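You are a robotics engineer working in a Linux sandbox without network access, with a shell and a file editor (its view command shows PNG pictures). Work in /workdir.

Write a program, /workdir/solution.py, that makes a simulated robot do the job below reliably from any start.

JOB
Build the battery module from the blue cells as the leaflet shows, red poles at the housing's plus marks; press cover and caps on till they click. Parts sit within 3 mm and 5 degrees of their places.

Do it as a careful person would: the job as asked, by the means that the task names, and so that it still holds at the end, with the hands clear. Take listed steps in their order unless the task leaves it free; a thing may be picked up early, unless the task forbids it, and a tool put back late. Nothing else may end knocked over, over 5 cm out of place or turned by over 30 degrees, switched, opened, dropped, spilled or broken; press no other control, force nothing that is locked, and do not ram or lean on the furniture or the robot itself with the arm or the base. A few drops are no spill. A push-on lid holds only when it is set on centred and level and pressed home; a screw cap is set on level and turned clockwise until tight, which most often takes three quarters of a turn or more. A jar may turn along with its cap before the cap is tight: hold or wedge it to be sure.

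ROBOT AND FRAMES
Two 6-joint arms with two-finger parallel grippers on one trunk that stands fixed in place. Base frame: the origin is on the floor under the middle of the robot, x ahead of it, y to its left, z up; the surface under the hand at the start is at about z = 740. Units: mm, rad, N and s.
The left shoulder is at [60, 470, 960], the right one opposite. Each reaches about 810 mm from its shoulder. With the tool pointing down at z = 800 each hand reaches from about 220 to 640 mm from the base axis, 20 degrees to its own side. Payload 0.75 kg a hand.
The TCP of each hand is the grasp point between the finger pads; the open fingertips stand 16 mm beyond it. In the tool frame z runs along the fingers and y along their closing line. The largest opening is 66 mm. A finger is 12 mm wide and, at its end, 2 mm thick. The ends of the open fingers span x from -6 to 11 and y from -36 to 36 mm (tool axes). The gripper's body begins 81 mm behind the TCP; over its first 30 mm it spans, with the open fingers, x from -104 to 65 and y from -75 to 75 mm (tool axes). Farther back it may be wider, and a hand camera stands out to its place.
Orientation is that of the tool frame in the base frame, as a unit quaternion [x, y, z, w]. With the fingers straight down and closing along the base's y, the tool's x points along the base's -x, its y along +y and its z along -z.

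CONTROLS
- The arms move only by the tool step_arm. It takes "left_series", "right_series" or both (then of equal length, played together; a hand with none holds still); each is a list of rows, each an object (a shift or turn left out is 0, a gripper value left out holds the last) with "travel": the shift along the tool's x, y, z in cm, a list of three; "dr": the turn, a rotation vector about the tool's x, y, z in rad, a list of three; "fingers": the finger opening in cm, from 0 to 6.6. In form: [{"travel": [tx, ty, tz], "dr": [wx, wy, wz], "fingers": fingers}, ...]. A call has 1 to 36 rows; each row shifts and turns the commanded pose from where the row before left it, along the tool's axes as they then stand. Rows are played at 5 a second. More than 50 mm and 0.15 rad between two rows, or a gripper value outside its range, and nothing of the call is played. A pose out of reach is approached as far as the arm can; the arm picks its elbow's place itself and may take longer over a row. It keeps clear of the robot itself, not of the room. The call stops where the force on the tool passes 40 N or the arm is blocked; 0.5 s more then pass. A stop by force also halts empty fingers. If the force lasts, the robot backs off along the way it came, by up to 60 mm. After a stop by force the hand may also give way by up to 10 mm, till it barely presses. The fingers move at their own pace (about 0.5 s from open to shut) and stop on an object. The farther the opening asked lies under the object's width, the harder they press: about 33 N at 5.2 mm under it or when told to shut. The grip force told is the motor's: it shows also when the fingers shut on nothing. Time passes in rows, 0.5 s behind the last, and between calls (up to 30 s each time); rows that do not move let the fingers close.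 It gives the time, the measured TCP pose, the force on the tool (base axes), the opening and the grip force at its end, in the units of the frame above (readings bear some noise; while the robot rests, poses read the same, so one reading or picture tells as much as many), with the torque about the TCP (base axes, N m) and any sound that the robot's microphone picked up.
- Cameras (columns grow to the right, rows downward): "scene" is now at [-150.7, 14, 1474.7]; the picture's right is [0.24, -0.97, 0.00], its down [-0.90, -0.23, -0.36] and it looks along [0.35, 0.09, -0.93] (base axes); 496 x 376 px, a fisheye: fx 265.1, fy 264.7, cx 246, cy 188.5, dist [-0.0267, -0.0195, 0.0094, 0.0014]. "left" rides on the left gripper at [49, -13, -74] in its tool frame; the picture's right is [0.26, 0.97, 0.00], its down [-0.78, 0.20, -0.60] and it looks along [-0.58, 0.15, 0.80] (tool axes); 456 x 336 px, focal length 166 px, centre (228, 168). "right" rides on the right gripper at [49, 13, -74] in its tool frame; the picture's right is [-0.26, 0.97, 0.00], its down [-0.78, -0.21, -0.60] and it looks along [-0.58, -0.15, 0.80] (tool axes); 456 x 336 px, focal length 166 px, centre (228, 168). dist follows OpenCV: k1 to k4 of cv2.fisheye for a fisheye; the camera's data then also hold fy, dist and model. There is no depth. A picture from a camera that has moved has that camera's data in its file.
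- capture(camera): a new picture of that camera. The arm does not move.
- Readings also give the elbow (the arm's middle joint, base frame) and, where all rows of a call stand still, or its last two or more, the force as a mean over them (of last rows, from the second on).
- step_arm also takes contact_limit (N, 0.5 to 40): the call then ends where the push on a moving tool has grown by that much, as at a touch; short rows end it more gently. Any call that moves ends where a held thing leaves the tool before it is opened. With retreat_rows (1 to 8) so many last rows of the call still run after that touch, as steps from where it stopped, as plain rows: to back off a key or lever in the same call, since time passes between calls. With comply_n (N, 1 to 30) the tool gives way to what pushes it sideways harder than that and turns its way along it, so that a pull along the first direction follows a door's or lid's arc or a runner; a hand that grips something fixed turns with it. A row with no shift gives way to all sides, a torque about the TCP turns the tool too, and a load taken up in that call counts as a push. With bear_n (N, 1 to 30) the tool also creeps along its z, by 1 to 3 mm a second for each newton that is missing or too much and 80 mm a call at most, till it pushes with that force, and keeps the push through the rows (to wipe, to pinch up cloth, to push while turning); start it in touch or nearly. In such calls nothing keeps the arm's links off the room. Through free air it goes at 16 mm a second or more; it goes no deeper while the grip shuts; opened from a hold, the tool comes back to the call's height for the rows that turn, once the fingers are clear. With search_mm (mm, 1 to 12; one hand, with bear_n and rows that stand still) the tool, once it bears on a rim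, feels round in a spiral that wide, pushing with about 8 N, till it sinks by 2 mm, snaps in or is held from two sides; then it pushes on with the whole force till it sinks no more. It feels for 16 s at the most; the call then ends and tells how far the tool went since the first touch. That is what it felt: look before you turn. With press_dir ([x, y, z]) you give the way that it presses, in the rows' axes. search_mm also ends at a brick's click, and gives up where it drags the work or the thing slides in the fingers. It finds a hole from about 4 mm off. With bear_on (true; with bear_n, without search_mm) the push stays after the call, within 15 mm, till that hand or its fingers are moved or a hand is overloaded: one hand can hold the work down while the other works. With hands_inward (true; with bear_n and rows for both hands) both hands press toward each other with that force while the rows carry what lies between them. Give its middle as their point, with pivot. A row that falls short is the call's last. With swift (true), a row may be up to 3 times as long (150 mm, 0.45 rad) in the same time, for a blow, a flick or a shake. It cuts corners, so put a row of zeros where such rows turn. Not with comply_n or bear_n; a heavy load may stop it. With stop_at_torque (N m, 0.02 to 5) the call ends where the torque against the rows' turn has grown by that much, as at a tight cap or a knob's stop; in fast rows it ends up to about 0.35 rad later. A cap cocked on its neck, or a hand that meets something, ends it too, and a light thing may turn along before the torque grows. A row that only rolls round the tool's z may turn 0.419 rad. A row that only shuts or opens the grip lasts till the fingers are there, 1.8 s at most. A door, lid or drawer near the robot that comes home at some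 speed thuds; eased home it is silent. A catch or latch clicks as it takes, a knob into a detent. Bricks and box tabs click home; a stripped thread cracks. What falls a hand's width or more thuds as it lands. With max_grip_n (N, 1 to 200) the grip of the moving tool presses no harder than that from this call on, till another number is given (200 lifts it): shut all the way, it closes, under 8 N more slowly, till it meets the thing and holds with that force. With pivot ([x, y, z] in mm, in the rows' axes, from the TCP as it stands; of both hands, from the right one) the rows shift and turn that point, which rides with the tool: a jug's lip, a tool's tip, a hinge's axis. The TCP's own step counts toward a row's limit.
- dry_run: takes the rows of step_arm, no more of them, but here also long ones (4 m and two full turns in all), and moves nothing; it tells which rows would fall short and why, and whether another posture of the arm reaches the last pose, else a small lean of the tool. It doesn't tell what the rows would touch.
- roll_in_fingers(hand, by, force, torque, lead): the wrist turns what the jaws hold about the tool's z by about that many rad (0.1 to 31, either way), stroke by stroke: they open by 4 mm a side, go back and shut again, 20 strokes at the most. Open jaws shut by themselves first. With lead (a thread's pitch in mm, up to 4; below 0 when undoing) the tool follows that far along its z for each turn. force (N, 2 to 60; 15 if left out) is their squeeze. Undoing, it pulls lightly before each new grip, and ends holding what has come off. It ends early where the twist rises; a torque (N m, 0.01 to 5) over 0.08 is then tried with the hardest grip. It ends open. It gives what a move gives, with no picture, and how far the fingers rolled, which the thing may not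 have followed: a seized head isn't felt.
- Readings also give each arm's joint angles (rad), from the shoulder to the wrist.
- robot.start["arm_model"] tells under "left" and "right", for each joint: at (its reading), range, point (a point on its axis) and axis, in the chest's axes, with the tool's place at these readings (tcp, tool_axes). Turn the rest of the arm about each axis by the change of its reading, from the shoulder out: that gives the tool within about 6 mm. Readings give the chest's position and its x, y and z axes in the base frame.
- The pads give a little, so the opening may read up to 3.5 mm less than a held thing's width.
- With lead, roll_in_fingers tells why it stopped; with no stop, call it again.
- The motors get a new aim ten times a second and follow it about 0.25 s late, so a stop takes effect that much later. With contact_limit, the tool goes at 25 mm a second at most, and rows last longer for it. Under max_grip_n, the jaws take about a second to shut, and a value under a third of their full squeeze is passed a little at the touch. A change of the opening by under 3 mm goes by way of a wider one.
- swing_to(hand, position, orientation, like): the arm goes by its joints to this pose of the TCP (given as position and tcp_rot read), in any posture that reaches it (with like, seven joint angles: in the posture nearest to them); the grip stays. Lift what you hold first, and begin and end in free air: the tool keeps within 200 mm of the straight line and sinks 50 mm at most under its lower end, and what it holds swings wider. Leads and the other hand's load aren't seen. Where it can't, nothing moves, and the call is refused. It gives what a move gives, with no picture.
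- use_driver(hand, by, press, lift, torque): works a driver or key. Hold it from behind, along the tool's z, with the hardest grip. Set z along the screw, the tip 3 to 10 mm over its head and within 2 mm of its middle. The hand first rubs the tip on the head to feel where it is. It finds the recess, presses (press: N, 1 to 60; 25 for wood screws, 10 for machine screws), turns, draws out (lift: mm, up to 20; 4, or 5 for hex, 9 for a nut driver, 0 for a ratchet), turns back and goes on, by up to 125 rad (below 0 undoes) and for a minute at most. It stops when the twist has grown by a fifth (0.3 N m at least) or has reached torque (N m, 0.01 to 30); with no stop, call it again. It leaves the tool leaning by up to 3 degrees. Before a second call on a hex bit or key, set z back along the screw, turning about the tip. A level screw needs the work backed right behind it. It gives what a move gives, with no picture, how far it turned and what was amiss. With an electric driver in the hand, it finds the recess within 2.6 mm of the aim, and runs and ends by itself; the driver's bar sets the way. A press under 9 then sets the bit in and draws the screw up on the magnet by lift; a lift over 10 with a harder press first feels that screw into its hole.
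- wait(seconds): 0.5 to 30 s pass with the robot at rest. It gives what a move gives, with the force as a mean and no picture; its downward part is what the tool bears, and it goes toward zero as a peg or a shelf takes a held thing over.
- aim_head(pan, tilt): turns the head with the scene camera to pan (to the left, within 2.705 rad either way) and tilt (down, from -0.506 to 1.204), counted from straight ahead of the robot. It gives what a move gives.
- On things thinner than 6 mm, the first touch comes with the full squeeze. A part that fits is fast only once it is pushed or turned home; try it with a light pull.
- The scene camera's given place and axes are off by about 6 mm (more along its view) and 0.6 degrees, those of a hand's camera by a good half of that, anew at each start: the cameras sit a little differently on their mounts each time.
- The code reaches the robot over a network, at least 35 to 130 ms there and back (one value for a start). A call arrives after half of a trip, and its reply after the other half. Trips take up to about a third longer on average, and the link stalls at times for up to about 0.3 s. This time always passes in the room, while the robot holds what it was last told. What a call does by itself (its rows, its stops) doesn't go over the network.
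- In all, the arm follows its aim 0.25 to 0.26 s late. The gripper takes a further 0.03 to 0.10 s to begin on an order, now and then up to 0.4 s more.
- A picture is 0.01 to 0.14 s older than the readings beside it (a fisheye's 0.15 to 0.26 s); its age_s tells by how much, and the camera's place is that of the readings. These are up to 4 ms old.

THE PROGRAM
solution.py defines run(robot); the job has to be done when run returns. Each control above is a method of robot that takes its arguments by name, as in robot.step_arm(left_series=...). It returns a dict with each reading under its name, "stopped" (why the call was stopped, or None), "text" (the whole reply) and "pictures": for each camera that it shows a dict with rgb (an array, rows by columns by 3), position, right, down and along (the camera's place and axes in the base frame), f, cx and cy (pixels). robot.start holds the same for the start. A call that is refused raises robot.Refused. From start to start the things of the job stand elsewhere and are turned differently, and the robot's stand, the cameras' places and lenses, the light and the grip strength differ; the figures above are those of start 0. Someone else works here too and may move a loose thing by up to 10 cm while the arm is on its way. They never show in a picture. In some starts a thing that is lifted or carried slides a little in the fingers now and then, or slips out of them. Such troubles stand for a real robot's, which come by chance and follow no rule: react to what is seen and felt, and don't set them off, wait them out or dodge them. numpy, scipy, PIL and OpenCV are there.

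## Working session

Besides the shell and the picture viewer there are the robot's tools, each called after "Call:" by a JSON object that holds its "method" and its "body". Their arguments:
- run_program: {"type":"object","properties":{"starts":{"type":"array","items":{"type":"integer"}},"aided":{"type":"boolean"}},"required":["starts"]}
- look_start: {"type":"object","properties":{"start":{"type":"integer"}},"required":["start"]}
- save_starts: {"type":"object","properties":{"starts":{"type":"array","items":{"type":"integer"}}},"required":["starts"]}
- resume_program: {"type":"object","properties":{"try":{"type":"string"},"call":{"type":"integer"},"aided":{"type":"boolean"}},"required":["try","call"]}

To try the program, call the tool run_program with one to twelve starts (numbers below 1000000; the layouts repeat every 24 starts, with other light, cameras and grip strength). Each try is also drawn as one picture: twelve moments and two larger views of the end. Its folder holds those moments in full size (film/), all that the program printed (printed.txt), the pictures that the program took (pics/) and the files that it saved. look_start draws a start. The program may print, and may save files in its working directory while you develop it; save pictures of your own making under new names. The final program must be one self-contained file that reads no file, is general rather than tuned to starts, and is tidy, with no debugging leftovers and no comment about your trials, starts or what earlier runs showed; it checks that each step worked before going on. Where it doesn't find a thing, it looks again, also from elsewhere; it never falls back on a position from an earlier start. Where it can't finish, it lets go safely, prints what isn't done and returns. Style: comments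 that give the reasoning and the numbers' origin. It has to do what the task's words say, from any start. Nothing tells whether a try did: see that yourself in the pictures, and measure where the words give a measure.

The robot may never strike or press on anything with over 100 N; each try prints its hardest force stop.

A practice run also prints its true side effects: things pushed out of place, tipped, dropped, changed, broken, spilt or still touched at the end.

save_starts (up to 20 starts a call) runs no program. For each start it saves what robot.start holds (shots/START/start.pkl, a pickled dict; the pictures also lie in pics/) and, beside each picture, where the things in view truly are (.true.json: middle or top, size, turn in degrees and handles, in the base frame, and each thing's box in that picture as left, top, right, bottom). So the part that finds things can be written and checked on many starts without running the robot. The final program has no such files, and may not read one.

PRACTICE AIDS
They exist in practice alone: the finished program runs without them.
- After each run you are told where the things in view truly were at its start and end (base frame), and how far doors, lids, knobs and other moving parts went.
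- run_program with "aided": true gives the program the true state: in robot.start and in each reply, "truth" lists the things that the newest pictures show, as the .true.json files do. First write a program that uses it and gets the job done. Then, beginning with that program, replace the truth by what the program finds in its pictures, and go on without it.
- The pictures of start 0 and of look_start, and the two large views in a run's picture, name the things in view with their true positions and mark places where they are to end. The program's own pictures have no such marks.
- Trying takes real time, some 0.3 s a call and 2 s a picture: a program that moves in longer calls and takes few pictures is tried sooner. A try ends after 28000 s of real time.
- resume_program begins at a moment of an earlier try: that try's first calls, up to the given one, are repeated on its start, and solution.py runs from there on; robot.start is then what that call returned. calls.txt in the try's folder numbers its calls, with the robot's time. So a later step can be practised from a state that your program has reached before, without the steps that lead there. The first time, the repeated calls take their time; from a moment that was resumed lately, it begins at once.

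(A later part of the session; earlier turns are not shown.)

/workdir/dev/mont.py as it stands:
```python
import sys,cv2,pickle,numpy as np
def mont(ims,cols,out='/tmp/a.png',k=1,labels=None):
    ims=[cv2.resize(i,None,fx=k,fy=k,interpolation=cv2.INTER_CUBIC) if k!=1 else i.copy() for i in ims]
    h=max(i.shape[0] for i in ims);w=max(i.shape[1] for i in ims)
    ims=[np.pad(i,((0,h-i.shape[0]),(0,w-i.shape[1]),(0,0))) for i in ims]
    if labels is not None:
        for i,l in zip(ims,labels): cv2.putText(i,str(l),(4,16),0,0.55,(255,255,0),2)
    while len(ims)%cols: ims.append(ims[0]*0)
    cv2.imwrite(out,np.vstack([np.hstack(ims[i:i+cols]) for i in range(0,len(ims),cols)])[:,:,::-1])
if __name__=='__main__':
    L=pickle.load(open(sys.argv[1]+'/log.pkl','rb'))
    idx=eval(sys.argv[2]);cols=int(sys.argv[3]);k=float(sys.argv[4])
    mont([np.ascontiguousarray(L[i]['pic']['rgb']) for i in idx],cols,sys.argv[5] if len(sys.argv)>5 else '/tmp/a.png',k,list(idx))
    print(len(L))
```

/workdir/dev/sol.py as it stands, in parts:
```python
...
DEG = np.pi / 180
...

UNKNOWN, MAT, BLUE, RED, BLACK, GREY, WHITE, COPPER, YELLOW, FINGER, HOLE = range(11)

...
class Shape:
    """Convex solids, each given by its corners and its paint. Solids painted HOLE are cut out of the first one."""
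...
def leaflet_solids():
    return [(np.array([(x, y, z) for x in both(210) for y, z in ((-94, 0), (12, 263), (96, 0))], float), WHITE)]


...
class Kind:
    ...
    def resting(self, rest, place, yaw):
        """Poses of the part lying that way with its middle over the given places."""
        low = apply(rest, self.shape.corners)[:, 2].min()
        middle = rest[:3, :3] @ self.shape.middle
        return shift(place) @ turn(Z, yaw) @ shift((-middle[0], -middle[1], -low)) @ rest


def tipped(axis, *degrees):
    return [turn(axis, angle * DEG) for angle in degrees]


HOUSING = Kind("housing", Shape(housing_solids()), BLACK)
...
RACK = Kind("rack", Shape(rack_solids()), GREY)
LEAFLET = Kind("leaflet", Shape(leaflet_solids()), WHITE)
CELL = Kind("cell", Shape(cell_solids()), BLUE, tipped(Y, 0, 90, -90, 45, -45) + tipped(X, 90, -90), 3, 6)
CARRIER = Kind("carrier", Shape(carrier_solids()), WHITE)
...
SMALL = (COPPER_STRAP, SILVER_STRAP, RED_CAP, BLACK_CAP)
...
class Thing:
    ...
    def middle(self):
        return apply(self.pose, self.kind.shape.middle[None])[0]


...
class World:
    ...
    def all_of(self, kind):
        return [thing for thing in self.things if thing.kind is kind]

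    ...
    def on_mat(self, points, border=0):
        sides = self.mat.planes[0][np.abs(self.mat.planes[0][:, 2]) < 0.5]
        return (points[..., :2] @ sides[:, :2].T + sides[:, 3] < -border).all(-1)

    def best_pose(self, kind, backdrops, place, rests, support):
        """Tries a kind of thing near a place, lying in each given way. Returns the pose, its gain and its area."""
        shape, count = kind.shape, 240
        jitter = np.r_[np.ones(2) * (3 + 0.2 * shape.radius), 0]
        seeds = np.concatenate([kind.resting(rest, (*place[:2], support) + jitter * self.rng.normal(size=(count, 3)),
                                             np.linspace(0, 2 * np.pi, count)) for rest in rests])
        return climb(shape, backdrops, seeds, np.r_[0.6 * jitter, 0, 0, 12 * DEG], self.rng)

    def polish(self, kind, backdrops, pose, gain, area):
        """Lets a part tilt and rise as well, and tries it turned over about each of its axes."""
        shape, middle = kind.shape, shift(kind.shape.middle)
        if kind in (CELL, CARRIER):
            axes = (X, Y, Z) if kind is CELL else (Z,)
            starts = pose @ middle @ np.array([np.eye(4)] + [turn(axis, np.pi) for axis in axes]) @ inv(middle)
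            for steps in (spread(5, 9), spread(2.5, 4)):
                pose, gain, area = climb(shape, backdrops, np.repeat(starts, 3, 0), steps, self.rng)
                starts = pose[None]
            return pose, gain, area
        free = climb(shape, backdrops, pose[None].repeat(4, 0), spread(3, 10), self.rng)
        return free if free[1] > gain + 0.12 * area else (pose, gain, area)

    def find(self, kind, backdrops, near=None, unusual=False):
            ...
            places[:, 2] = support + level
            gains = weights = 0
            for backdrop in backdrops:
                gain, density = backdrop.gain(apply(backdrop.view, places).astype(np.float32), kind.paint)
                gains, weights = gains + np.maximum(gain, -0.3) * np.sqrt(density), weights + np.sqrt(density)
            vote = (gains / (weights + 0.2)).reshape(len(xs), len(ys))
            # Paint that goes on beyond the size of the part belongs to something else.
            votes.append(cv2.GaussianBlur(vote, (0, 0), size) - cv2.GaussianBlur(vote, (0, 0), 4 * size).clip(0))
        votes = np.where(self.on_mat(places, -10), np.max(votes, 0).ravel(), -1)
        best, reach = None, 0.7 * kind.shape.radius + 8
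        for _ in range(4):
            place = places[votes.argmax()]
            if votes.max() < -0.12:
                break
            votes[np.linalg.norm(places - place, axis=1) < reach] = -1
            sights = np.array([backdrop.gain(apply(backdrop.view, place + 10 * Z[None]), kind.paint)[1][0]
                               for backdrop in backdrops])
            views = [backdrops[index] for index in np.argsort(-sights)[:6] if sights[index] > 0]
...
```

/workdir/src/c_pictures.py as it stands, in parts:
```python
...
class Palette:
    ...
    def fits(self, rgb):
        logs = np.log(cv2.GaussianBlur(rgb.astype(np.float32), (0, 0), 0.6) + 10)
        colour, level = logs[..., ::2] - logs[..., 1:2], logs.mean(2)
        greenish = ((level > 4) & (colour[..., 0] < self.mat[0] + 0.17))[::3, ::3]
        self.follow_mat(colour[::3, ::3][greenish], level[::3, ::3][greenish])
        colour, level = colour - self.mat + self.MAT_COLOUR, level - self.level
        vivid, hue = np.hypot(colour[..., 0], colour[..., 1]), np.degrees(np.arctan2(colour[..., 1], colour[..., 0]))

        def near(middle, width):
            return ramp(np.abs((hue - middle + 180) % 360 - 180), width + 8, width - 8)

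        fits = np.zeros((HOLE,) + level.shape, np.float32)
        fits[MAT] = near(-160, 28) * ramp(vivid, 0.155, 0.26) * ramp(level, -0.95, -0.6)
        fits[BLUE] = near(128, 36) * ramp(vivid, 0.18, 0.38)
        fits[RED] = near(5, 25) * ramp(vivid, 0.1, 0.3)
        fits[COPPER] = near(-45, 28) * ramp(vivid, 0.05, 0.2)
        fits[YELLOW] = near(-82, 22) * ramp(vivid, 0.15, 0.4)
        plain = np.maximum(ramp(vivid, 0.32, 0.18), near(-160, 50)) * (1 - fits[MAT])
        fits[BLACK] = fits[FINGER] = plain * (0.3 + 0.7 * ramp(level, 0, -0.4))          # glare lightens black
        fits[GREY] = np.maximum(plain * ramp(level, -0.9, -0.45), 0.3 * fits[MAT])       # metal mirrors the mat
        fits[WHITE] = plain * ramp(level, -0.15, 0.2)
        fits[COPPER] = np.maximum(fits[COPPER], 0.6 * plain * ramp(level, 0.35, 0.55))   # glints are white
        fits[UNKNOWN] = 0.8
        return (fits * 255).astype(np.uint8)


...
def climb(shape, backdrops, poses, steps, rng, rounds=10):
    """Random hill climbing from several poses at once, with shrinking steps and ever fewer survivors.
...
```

```bash
cd /workdir/src; python3 - <<'E'
def rep(f,*pairs):
    s=open(f).read()
    for a,b in pairs:
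        assert s.count(a)==1,(f,a,s.count(a))
        s=s.replace(a,b)
    open(f,'w').write(s)
rep('b_shapes.py',("UNKNOWN, MAT, BLUE, RED, BLACK, GREY, WHITE, COPPER, YELLOW, FINGER, HOLE = range(11)","UNKNOWN, MAT, BLUE, RED, BLACK, GREY, WHITE, COPPER, YELLOW, PRINT, FINGER, HOLE = range(12)"),
("(96, 0))], float), WHITE)]","(96, 0))], float), PRINT)]"),('Shape(leaflet_solids()), WHITE)','Shape(leaflet_solids()), PRINT)'),
("+ tipped(X, 90, -90), 3, 6)","+ tipped(X, 90, -90), 5, 6)"))
rep('c_pictures.py',("        fits[UNKNOWN] = 0.8\n","        fits[PRINT], fits[UNKNOWN] = 1 - fits[MAT], 0.8\n"))
rep('d_world.py',("""        votes = np.where(self.on_mat(places, -10), np.max(votes, 0).ravel(), -1)
""","""        possible = self.on_mat(places, -10)
        if kind in SMALL:       # the next work station's things begin about 600 mm from the housing
            possible &= np.abs(places[:, 1] - self.all_of(HOUSING)[0].middle[1]) < 560
        votes = np.where(possible, np.max(votes, 0).ravel(), -1)
"""),
("""        seeds = np.concatenate([kind.resting(rest, (*place[:2], support) + jitter * self.rng.normal(size=(count, 3)),
                                             np.linspace(0, 2 * np.pi, count)) for rest in rests])
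        return climb(shape, backdrops, seeds, np.r_[0.6 * jitter, 0, 0, 12 * DEG], self.rng)
""","""        found = []
        for rest in rests:
            seeds = kind.resting(rest, (*place[:2], support) + jitter * self.rng.normal(size=(count, 3)),
                                 np.linspace(0, 2 * np.pi, count))
            found.append(climb(shape, backdrops, seeds, np.r_[0.6 * jitter, 0, 0, 12 * DEG], self.rng,
                               10 if len(rests) == 1 else 6))
        return max(found, key=lambda result: result[1])
"""),
("return free if free[1] > gain + 0.12 * area else (pose, gain, area)","return free if free[1] > gain + 0.25 * area else (pose, gain, area)"))
E
cat > ../dev/rep.py <<'E'
def rep(f,*pairs):
    f='/workdir/src/'+f;s=open(f).read()
    for a,b in pairs:
        assert s.count(a)==1,(f,a,s.count(a))
        s=s.replace(a,b)
    open(f,'w').write(s)
def cut(f,a,b,new):
    f='/workdir/src/'+f;s=open(f).read()
    assert s.count(a)==1,(a,s.count(a));i=s.index(a);j=s.index(b,i) if b else len(s)
    open(f,'w').write(s[:i]+new+s[j:])
E
cat *.py > ../dev/sol.py; cd ../dev; export OMP_NUM_THREADS=1; python3 tsurvey.py "range(48,60)" > /tmp/o1 2>&1 & python3 tsurvey.py "range(60,72)" > /tmp/o2 2>&1; wait; cat /tmp/o1 /tmp/o2
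```

```text
48 18s n=17 gauge [-4.8  3.2  1.5] [ 0.1  0.4 -0.3] med 3.1 minq 0.46 
    EXTRA copper strap [455.   3. 772.] q0.46 
    EXTRA black cap [ 689. -280.  750.] q0.67 
    MISS copper strap [291.0, 20.0, 745.0] 
    MISS black pole cap [399.0, -89.0, 750.0] 
    cell [345.0, 490.0, 797.0] e[0.5 1.5 4.2] yaw-1.7 tilt1.0/0 q0.55 
    cell [400.0, 365.0, 797.0] e[ -5.1  -0.9 -21.2] yaw4.7 tilt173.0/0 q0.56 
    cell [529.0, 227.0, 791.0] e[-0.   0.9  3. ] yaw-0.5 tilt0.5/0 q0.62 
    cell [637.0, 462.0, 791.0] e[0.7 0.2 3. ] yaw-1.1 tilt0.5/0 q0.68 
    cell [395.0, 269.0, 794.0] e[0.4 0.4 4.5] yaw0.3 tilt7.8/8 q0.56 
    cell [485.0, 405.0, 797.0] e[0.1 0.8 3.3] yaw-0.2 tilt1.1/0 q0.46 
    carrier [474.0, -289.0, 760.0] e[-0.9  0.1  2.5] yaw0.3 tilt5.1/5 q0.82 
    copper strap [295.0, 60.0, 745.0] e[-0.6  0.6  3.6] yaw-0.5 tilt1.2/0 q0.56 
    copper strap [320.0, 233.0, 745.0] e[0.3 0.7 5.1] yaw-0.1 tilt1.1/0 q0.67 
    red cap [524.0, 114.0, 750.0] e[ 1.4 -0.8 -2.2] yaw0.0 tilt0.4/0 q0.49 
    silver strap [580.0, 55.0, 745.0] e[ 3.3 -1.9 -2.4] yaw-1.0 tilt0.4/0 q0.77
49 18s n=17 gauge [10.9  8.6  2.2] [-0.3  0.5 -0.6] med 1.6 minq 0.33 
    EXTRA leaflet [127.  58. 877.] q0.00 
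    EXTRA carrier [790. 177. 754.] q0.77 
    EXTRA cover [ 742. -100.  748.] q0.49 
    EXTRA copper strap [ 378. -245.  753.] q0.98 
    EXTRA copper strap [ 417. -268.  757.] q0.96 
    MISS busbar carrier [577.0, -250.0, 761.0] 
    MISS copper strap [318.0, -85.0, 745.0] 
    MISS copper strap [397.0, -357.0, 745.0] 
    MISS busbar cover [438.0, -245.0, 748.0] 
    MISS module leaflet [757.0, -25.0, 873.0] 
    housing [485.0, 50.0, 793.0] e[-0.3  0.5  0.3] yaw-180.0 tilt0.3/0 q0.50 
    copper strap [360.0, -120.0, 745.0] e[-1.7 -2.   0.8] yaw-0.4 tilt0.6/0 q0.54 
    copper strap [570.0, 88.0, 745.0] e[ 2.6 -0.8 -2.1] yaw-0.4 tilt0.6/0 q0.60 
    silver strap [607.0, 203.0, 745.0] e[ 2.7 -1.  -2.9] yaw-0.5 tilt0.6/0 q0.75
50 22s n=16 gauge [8.1 1.2 2.2] [-0.5 -0.   0.1] med 2.2 minq 0.33 
    EXTRA leaflet [143.  17. 878.] q0.00 
    EXTRA silver strap [368. 167. 745.] q0.96 
    MISS blue cell [395.0, 255.0, 797.0] 
    MISS silver strap [391.0, -103.0, 745.0] 
    MISS module leaflet [754.0, -100.0, 873.0] 
    housing [485.0, -50.0, 793.0] e[ 0.6  1.2 -0.5] yaw179.7 tilt0.3/0 q0.52 
    cell [642.0, 327.0, 753.0] e[-9.8 -4.4 -1.5] yaw0.0 tilt100.0/90 q0.86 
    cell [395.0, 170.0, 797.0] e[1.1 2.2 1.1] yaw-0.1 tilt0.2/0 q0.41 
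    cell [535.0, 255.0, 797.0] e[1.6 1.1 1.6] yaw-0.8 tilt1.0/0 q0.33 
    carrier [346.0, -142.0, 751.0] e[-0.7  1.3  1.8] yaw179.7 tilt2.7/1 q0.78 
    copper strap [634.0, -376.0, 745.0] e[ 1.9 -2.3  0.7] yaw-1.6 tilt0.5/0 q0.70 
    copper strap [339.0, -12.0, 745.0] e[ 1.6  0.2 -2.6] yaw0.1 tilt0.5/0 q0.55
51 17s n=17 gauge [-1.9 -2.3  2.2] [-0.3 -0.1  0.2] med 2.2 minq 0.32 
    cell [322.0, 602.0, 791.0] e[-1.4  2.6 -0.6] yaw0.3 tilt0.5/0 q0.41 
    carrier [581.0, -122.0, 761.0] e[-0.1 -1.3  2.6] yaw-0.6 tilt0.4/0 q0.80 
    copper strap [339.0, -144.0, 745.0] e[-1.9 -0.7  0.6] yaw-0.3 tilt4.4/0 q0.83 
    copper strap [616.0, 152.0, 745.0] e[ 2.7 -0.3 -1.7] yaw0.6 tilt0.3/0 q0.64 
    red cap [566.0, 271.0, 750.0] e[ 1.2  0.4 -2.7] yaw0.0 tilt0.3/0 q0.55 
    silver strap [583.0, 78.0, 745.0] e[ 2.7 -1.2 -1.4] yaw0.1 tilt0.3/0 q0.82 
    black cap [607.0, 250.0, 750.0] e[ 2.  -0.1 -2.5] yaw0.0 tilt0.3/0 q0.48
52 17s n=17 gauge [-5.6  0.2  3.6] [-0.5 -0.4  0.5] med 1.4 minq 0.37 
    EXTRA carrier [ 371. -397.  758.] q0.75 
    MISS busbar carrier [411.0, -397.0, 756.0] 
    copper strap [303.0, -153.0, 745.0] e[-0.9  0.2  1. ] yaw-0.2 tilt2.5/0 q0.75 
    black cap [326.0, 80.0, 750.0] e[ 0.1 -1.  -4.4] yaw0.0 tilt0.7/0 q0.37
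53 16s n=17 gauge [0.8 3.  2.1] [ 0.1  0.7 -0.3] med 0.9 minq 0.40 
    EXTRA leaflet [124.  11. 877.] q0.00 
    EXTRA carrier [733. -24. 758.] q0.52 
    EXTRA silver strap [373. 366. 745.] q0.96 
    MISS busbar carrier [577.0, -350.0, 761.0] 
    MISS silver strap [381.0, -119.0, 745.0] 
    MISS module leaflet [781.0, -131.0, 873.0] 
    housing [485.0, -50.0, 793.0] e[-0.4  0.6 -1.2] yaw179.9 tilt0.4/0 q0.43 
    copper strap [499.0, -506.0, 745.0] e[-0.6  0.  -0.1] yaw-1.8 tilt4.6/0 q0.76 
    copper strap [457.0, -285.0, 745.0] e[ 2.1 -0.3  8.2] yaw-0.2 tilt0.6/0 q0.74 
    copper strap [368.0, -462.0, 745.0] e[ 0.1 -1.7 -2. ] yaw0.1 tilt0.7/0 q0.55 
    red cap [609.0, -52.0, 750.0] e[ 1.2 -1.5 -3.9] yaw0.0 tilt0.7/0 q0.45
54 17s n=17 gauge [19.6 -4.9  2.8] [-0.6 -0.4  0.6] med 1.6 minq 0.44 
    EXTRA leaflet [150. 116. 878.] q0.00 
    EXTRA cell [316. 388. 756.] q0.44 
    EXTRA carrier [611. -30. 760.] q0.64 
    EXTRA cover [762. -63. 748.] q0.49 
    EXTRA copper strap [ 512. -288.  757.] q0.97 
    EXTRA copper strap [ 541. -257.  757.] q0.88 
    EXTRA copper strap [ 526. -296.  762.] q0.54 
    EXTRA silver strap [386. 257. 745.] q0.92 
    EXTRA black cap [ 761. -347.  750.] q0.78 
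    MISS blue cell [283.0, 392.0, 753.0] 
    MISS busbar carrier [595.0, -54.0, 756.0] 
    MISS copper strap [409.0, -269.0, 745.0] 
    MISS copper strap [414.0, -195.0, 745.0] 
    MISS silver strap [310.0, 72.0, 745.0] 
    MISS busbar cover [502.0, -211.0, 748.0] 
    MISS black pole cap [382.0, -37.0, 750.0] 
    MISS copper strap [517.0, -386.0, 745.0] 
    MISS module leaflet [800.0, 14.0, 873.0] 
    housing [485.0, 50.0, 793.0] e[-0.4  0.7  0.8] yaw-179.8 tilt0.8/0 q0.48 
    copper strap [340.0, -226.0, 745.0] e[-1.3 -2.5  0.7] yaw0.3 tilt0.7/0 q0.69 
    red cap [733.0, 331.0, 750.0] e[ 5.2  1.1 -2.7] yaw0.0 tilt0.7/0 q0.51
55 16s n=17 gauge [19.3 -7.7  3.9] [-0.1  1.1  0.5] med 2.2 minq 0.44 
    EXTRA leaflet [125.  18. 878.] q0.00 
    EXTRA carrier [574. -61. 755.] q0.78 
    EXTRA silver strap [575.  19. 745.] q0.66 
    MISS busbar carrier [554.0, -83.0, 749.0] 
    MISS silver strap [447.0, -380.0, 745.0] 
    MISS module leaflet [739.0, -66.0, 873.0] 
    housing [435.0, 0.0, 793.0] e[ 0.3  0.7 -2.3] yaw-179.9 tilt0.8/0 q0.47 
    cell [245.0, 228.0, 753.0] e[-1.7  1.   2.4] yaw0.0 tilt92.0/90 q0.71 
    cell [375.0, 470.0, 791.0] e[0.  0.8 3.3] yaw-0.9 tilt0.6/0 q0.58 
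    cover [404.0, -247.0, 748.0] e[-0.4 -0.7 -2.4] yaw0.3 tilt1.1/0 q0.91 
    copper strap [602.0, -336.0, 745.0] e[ 1.4 -0.3  2.2] yaw3.3 tilt2.4/0 q0.64 
    copper strap [479.0, -255.0, 745.0] e[-0.4 -2.7  7.4] yaw0.3 tilt1.0/0 q0.62 
    red cap [341.0, 153.0, 750.0] e[-0.9  0.7 -2.5] yaw0.0 tilt1.1/0 q0.53 
    silver strap [525.0, 91.0, 745.0] e[ 2.1 -0.6 -5.6] yaw-1.1 tilt1.1/0 q0.71
56 15s n=17 gauge [-5.  -6.3  3.2] [-0.1 -0.3  0.7] med 1.7 minq 0.39 
    copper strap [499.0, -346.0, 745.0] e[ 0.4 -0.7  1.3] yaw-0.5 tilt6.7/0 q0.79 
    copper strap [388.0, -23.0, 745.0] e[ 0.7 -0.8 -3.2] yaw0.6 tilt0.3/0 q0.39 
    red cap [329.0, 112.0, 750.0] e[ 0.   1.1 -3.9] yaw0.0 tilt0.3/0 q0.41 
    silver strap [414.0, -386.0, 745.0] e[-0.3 -1.3  1.8] yaw-0.8 tilt6.2/0 q0.86 
    black cap [629.0, 206.0, 750.0] e[ 1.4 -0.  -2.6] yaw0.0 tilt0.3/0 q0.55
57 17s n=17 gauge [ 2.9 -0.3  1.8] [-0.2  0.4  0.1] med 1.6 minq 0.39 
    EXTRA leaflet [138.  -7. 878.] q0.00 
    MISS module leaflet [771.0, -125.0, 873.0] 
    housing [485.0, -50.0, 793.0] e[-0.4  0.3 -0.2] yaw-179.9 tilt0.3/0 q0.43 
    carrier [593.0, -257.0, 761.0] e[ 0.6 -0.4  2.4] yaw179.9 tilt0.3/0 q0.61 
    cover [391.0, -387.0, 748.0] e[-0.9 -2.5  0.6] yaw-0.2 tilt0.4/0 q0.94 
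    copper strap [606.0, -15.0, 745.0] e[ 2.5 -0.4 -2.2] yaw0.6 tilt0.5/0 q0.60 
    black cap [626.0, 195.0, 750.0] e[ 2.4  0.4 -3.5] yaw0.0 tilt0.5/0 q0.39
58 17s n=17 gauge [-9.1  3.3  2.4] [-0.3 -0.1 -0.3] med 1.8 minq 0.28 
    carrier [398.0, -275.0, 749.0] e[-0.8 -0.4  3.5] yaw-0.2 tilt1.5/0 q0.81 
    cover [663.0, -98.0, 748.0] e[ 2.4 -0.  -1. ] yaw0.2 tilt0.3/0 q0.90 
    copper strap [403.0, -74.0, 745.0] e[-0.8  0.1  1.2] yaw-0.1 tilt2.5/0 q0.77 
    copper strap [434.0, -450.0, 745.0] e[-0.9 -2.5 -0.3] yaw-0.3 tilt0.3/0 q0.65 
    red cap [411.0, 24.0, 750.0] e[-0.2 -0.8 -2.7] yaw0.0 tilt0.3/0 q0.51 
    silver strap [444.0, -325.0, 745.0] e[-0.5 -0.5  2.6] yaw-0.0 tilt5.6/0 q0.83 
    black cap [452.0, 145.0, 750.0] e[-0.   0.4 -3.1] yaw0.0 tilt0.3/0 q0.43
59 17s n=17 gauge [1.9 2.3 2.7] [-0.5  0.1 -0.2] med 1.7 minq 0.41 
    EXTRA leaflet [138.  42. 877.] q0.00 
    EXTRA carrier [681. -86. 752.] q0.57 
    EXTRA red cap [493.  27. 766.] q0.42 
    EXTRA silver strap [ 582. -239.  745.] q0.63 
    EXTRA black cap [694. 334. 750.] q0.70 
    MISS busbar carrier [577.0, -350.0, 761.0] 
    MISS silver strap [489.0, -254.0, 745.0] 
    MISS red pole cap [300.0, 163.0, 750.0] 
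    MISS black pole cap [353.0, 102.0, 750.0] 
    MISS module leaflet [746.0, -181.0, 873.0] 
    housing [485.0, -50.0, 793.0] e[-0.2  0.8 -0.8] yaw-180.0 tilt0.3/0 q0.46 
    copper strap [606.0, -122.0, 745.0] e[ 2.5 -0.9 -1.6] yaw0.8 tilt0.5/0 q0.70 
    copper strap [572.0, 14.0, 745.0] e[ 2.3 -1.8 -3. ] yaw-0.5 tilt0.5/0 q0.56 
    copper strap [457.0, -495.0, 745.0] e[-0.1 -2.9  1.7] yaw0.3 tilt0.5/0 q0.54
60 20s n=17 gauge [ 2.1 -1.6  2.6] [-0.4  0.3  0.4] med 1.5 minq 0.35 
    EXTRA black cap [ 744. -503.  750.] q0.35 
    MISS black pole cap [617.0, 153.0, 750.0] 
    carrier [541.0, -327.0, 761.0] e[-0.2 -0.7  3.2] yaw0.1 tilt1.3/0 q0.81 
    copper strap [633.0, -224.0, 745.0] e[ 2.5 -1.1 -1.9] yaw-0.5 tilt0.5/0 q0.74 
    copper strap [608.0, -163.0, 745.0] e[ 2.1 -0.9 -2.1] yaw-0.1 tilt0.5/0 q0.67 
    red cap [397.0, -6.0, 750.0] e[0.1 0.2 0.9] yaw0.0 tilt4.5/0 q0.50 
    silver strap [374.0, -91.0, 745.0] e[-2.5  3.4 -1.9] yaw-0.3 tilt0.5/0 q0.81 
    silver strap [367.0, 40.0, 745.0] e[ 0.1 -0.8 -2.6] yaw-1.0 tilt0.5/0 q0.66
61 17s n=17 gauge [-5.1 -2.5  2.5] [-0.3  0.7 -0.1] med 1.5 minq 0.32 
    red cap [576.0, 42.0, 750.0] e[ 1. -0.  0.] yaw0.0 tilt3.2/0 q0.65
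62 18s n=17 gauge [14.9  1.9  2.5] [-0.6  0.5  0.5] med 1.5 minq 0.30 
    EXTRA leaflet [-29.  17. 878.] q0.00 
    EXTRA carrier [447. 337. 754.] q0.74 
    EXTRA silver strap [ 338. -478.  745.] q0.76 
    MISS busbar carrier [424.0, -445.0, 749.0] 
    MISS silver strap [556.0, -104.0, 745.0] 
    MISS module leaflet [710.0, -20.0, 873.0] 
    housing [435.0, 0.0, 793.0] e[-0.3  0.9 -0.5] yaw179.9 tilt0.5/0 q0.47 
    copper strap [686.0, -308.0, 745.0] e[ 5.3 -2.6 -1. ] yaw-0.8 tilt0.8/0 q0.63 
    silver strap [271.0, 91.0, 745.0] e[-0.9  2.  -1.9] yaw-1.5 tilt0.8/0 q0.73
63 15s n=17 gauge [0.6 2.8 3.3] [-0.2  0.3 -0. ] med 1.6 minq 0.31 
    cover [332.0, -321.0, 748.0] e[ 0.7 -2.4 -0.4] yaw0.0 tilt0.4/0 q0.89 
    red cap [591.0, 211.0, 750.0] e[ 2.5 -0.4 -4.8] yaw0.0 tilt0.4/0 q0.55 
    silver strap [296.0, -37.0, 745.0] e[-0.4 -0.4  2.7] yaw1.5 tilt2.7/0 q0.86 
    black cap [371.0, 65.0, 750.0] e[ 0.8 -0.  -3. ] yaw0.0 tilt0.4/0 q0.49
64 18s n=17 gauge [5.6 0.9 2.9] [-0.4  0.7 -0.1] med 1.5 minq 0.32 
    red cap [513.0, 7.0, 750.0] e[ 0.2 -0.3  0.9] yaw0.0 tilt6.4/0 q0.49
65 16s n=17 gauge [ 7.2 -1.3  2.8] [-0.4  0.8 -0.2] med 1.5 minq 0.20 
    EXTRA copper strap [ 517. -159.  775.] q0.20 
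    MISS copper strap [375.0, -277.0, 745.0] 
    copper strap [301.0, -390.0, 745.0] e[-1.3 -1.6  1.5] yaw1.2 tilt0.9/0 q0.68
66 19s n=17 gauge [-3.4  4.9  2.7] [-0.4  0.5  0.1] med 1.8 minq 0.30 
    EXTRA copper strap [ 506. -154.  774.] q0.31 
    MISS copper strap [511.0, -222.0, 745.0] 
    carrier [607.0, -336.0, 761.0] e[ 0.5 -0.8  3. ] yaw-0.1 tilt0.5/0 q0.71 
    copper strap [612.0, -37.0, 745.0] e[ 2.7 -2.4 -3.3] yaw0.2 tilt0.6/0 q0.54 
    red cap [601.0, -130.0, 750.0] e[ 1.9 -0.3 -2.9] yaw0.0 tilt0.6/0 q0.57 
    black cap [315.0, 211.0, 750.0] e[-1.5  0.6 -2.9] yaw0.0 tilt0.6/0 q0.44
67 16s n=17 gauge [ 3.3 -4.8  2.1] [-0.3  0.4  0.8] med 2.0 minq 0.41 
    EXTRA cell [409. 285. 731.] q0.49 
    MISS blue cell [395.0, 255.0, 797.0] 
    carrier [380.0, -494.0, 750.0] e[-1.  -1.   2.9] yaw0.2 tilt3.0/2 q0.85 
    copper strap [572.0, -76.0, 745.0] e[ 2.5 -0.8 -2.5] yaw-1.3 tilt0.5/0 q0.63 
    copper strap [424.0, -311.0, 745.0] e[-0.1  0.5  1.4] yaw0.1 tilt2.7/0 q0.79
68 21s n=17 gauge [ 8.9 10.8  2.4] [-0.5  0.4  1.7] med 2.2 minq 0.14 
    EXTRA leaflet [ 14.  17. 878.] q0.00 
    EXTRA copper strap [665.  67. 745.] q0.69 
    EXTRA copper strap [658.  17. 745.] q0.70 
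    EXTRA copper strap [646.  43. 745.] q0.48 
    EXTRA red cap [344. 660. 746.] q0.29 
    MISS copper strap [261.0, -165.0, 745.0] 
    MISS copper strap [507.0, -235.0, 745.0] 
    MISS copper strap [272.0, -17.0, 745.0] 
    MISS red pole cap [324.0, -76.0, 750.0] 
    MISS module leaflet [717.0, 126.0, 873.0] 
    housing [435.0, 100.0, 793.0] e[-0.5  0.9  0.2] yaw-179.8 tilt0.5/0 q0.42 
    cell [587.0, 297.0, 753.0] e[0.5 1.2 3. ] yaw0.0 tilt92.0/90 q0.84 
    cell [341.0, 581.0, 791.0] e[-0.5  3.1  0.1] yaw0.3 tilt0.9/0 q0.14 
    carrier [361.0, -351.0, 749.0] e[-1.4 -2.9 -0.2] yaw0.2 tilt5.4/0 q0.74 
    cover [372.0, -207.0, 748.0] e[ 1.1 -3.2  1.9] yaw0.7 tilt0.7/0 q0.83 
    silver strap [534.0, 45.0, 745.0] e[ 1.9 -1.9 -1.7] yaw-0.4 tilt0.7/0 q0.55 
    black cap [553.0, 114.0, 750.0] e[ 1.9 -0.8 -2.7] yaw0.0 tilt0.7/0 q0.24
69 22s n=17 gauge [16.3 10.2  3.8] [-0.4  0.1 -0.2] med 1.5 minq 0.35 
    EXTRA leaflet [117. 142. 877.] q0.00 
    EXTRA carrier [786. 389. 763.] q0.78 
    EXTRA copper strap [766.  62. 745.] q0.83 
    EXTRA copper strap [768. 100. 745.] q0.68 
    MISS busbar carrier [372.0, -236.0, 749.0] 
    MISS copper strap [314.0, -239.0, 745.0] 
    MISS copper strap [429.0, -266.0, 745.0] 
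    MISS module leaflet [776.0, 173.0, 873.0] 
    housing [485.0, 150.0, 793.0] e[-0.   0.4 -1.4] yaw179.8 tilt0.2/0 q0.45 
    copper strap [556.0, -120.0, 745.0] e[-2.9 -2.   5.5] yaw-1.9 tilt1.0/0 q0.77 
    silver strap [663.0, -132.0, 745.0] e[ 2.8 -1.8 -1.5] yaw-0.8 tilt0.5/0 q0.63 
    silver strap [579.0, 106.0, 745.0] e[ 3.1 -1.  -3.1] yaw-0.3 tilt0.5/0 q0.74 
    black cap [380.0, 79.0, 750.0] e[ 0.5 -0.3 -2.8] yaw0.0 tilt0.5/0 q0.41
70 16s n=17 gauge [-5.9 -1.   3.6] [-0.4 -0.2  0.1] med 1.8 minq 0.38 
    EXTRA black cap [ 737. -433.  750.] q0.72 
    MISS black pole cap [299.0, -56.0, 750.0] 
    carrier [312.0, -345.0, 749.0] e[-1.1 -0.   2.6] yaw-0.3 tilt0.2/0 q0.95 
    copper strap [632.0, -77.0, 745.0] e[ 0.9 -0.3  1.5] yaw-0.3 tilt4.6/0 q0.83 
    copper strap [347.0, -5.0, 745.0] e[ 0.4 -1.4 -4.1] yaw0.8 tilt0.4/0 q0.42 
    silver strap [384.0, -350.0, 745.0] e[-0.8 -2.  -1.4] yaw0.4 tilt0.4/0 q0.72 
    silver strap [331.0, -152.0, 745.0] e[-1.3  0.4  2.4] yaw-0.2 tilt1.2/0 q0.94
71 17s n=17 gauge [11.3 -6.1  2.8] [-0.2 -1.5  0.5] med 3.7 minq 0.43 
    EXTRA leaflet [128.  70. 877.] q0.00 
    EXTRA copper strap [ 750. -148.  745.] q0.86 
    MISS copper strap [359.0, -111.0, 745.0] 
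    MISS module leaflet [773.0, -33.0, 873.0] 
    housing [485.0, 50.0, 793.0] e[-0.9  0.8 -0.3] yaw-179.8 tilt1.6/0 q0.47 
    cell [593.0, 179.0, 791.0] e[-0.5  0.1  4.6] yaw-0.8 tilt1.7/0 q0.80 
    cell [755.0, 308.0, 791.0] e[  2.5   1.1 -10.2] yaw-179.9 tilt177.9/0 q0.62 
    cell [635.0, 299.0, 791.0] e[0.1 0.5 6.3] yaw0.3 tilt1.4/0 q0.65 
    carrier [335.0, -109.0, 756.0] e[-0.9  0.3 -1.2] yaw179.9 tilt14.6/14 q0.63 
    copper strap [602.0, -2.0, 745.0] e[ 3.2 -1.4  1.4] yaw-0.9 tilt1.5/0 q0.64 
    copper strap [357.0, -408.0, 745.0] e[-0.5 -2.6 -3.7] yaw-0.1 tilt1.5/0 q0.59 
    copper strap [374.0, -264.0, 745.0] e[-1.5 -0.1  4.9] yaw-1.6 tilt2.2/0 q0.70 
    copper strap [317.0, -332.0, 745.0] e[-1.  -1.5  4.8] yaw-0.2 tilt1.3/0 q0.74 
    silver strap [589.0, -108.0, 745.0] e[ 3.2 -1.   1.5] yaw-0.2 tilt1.5/0 q0.74 
    black cap [277.0, -121.0, 750.0] e[-1.3  0.9 -7.3] yaw0.0 tilt1.5/0 q0.58
```

```bash
cd /workdir; ls; ls src dev; wc -l src/*.py
```

```text
build.sh
dev
lst.py
pics
runs
shots
solution.py
src
start0
dev:
__pycache__
col1.py
col2.py
col3.py
col4.py
colours.pkl
em.py
em2.py
ex.py
f3.pkl
fit1.pkl
fit2.py
fitall.py
fitall2.py
fitfinger.py
fr.py
fr2.py
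fr3.py
fr4.py
grip1.py
kin.py
lay.py
models0.py
mont.py
mount.pkl
ortho.py
p2_1.pkl
p2_14.pkl
p2_29.pkl
p2_4.pkl
p2_5.pkl
p2_8.pkl
p2a.txt
p2b.txt
plot.py
prep.py
prep2.py
rect.py
rep.py
show.py
sol.py
survey_run.py
t1.py
t2.py
t3.py
tcol.py
tsurvey.py
vis0.py

src:
a_geometry.py
b_shapes.py
c_pictures.py
d_world.py
  144 src/a_geometry.py
  219 src/b_shapes.py
  227 src/c_pictures.py
  415 src/d_world.py
 1005 total
```

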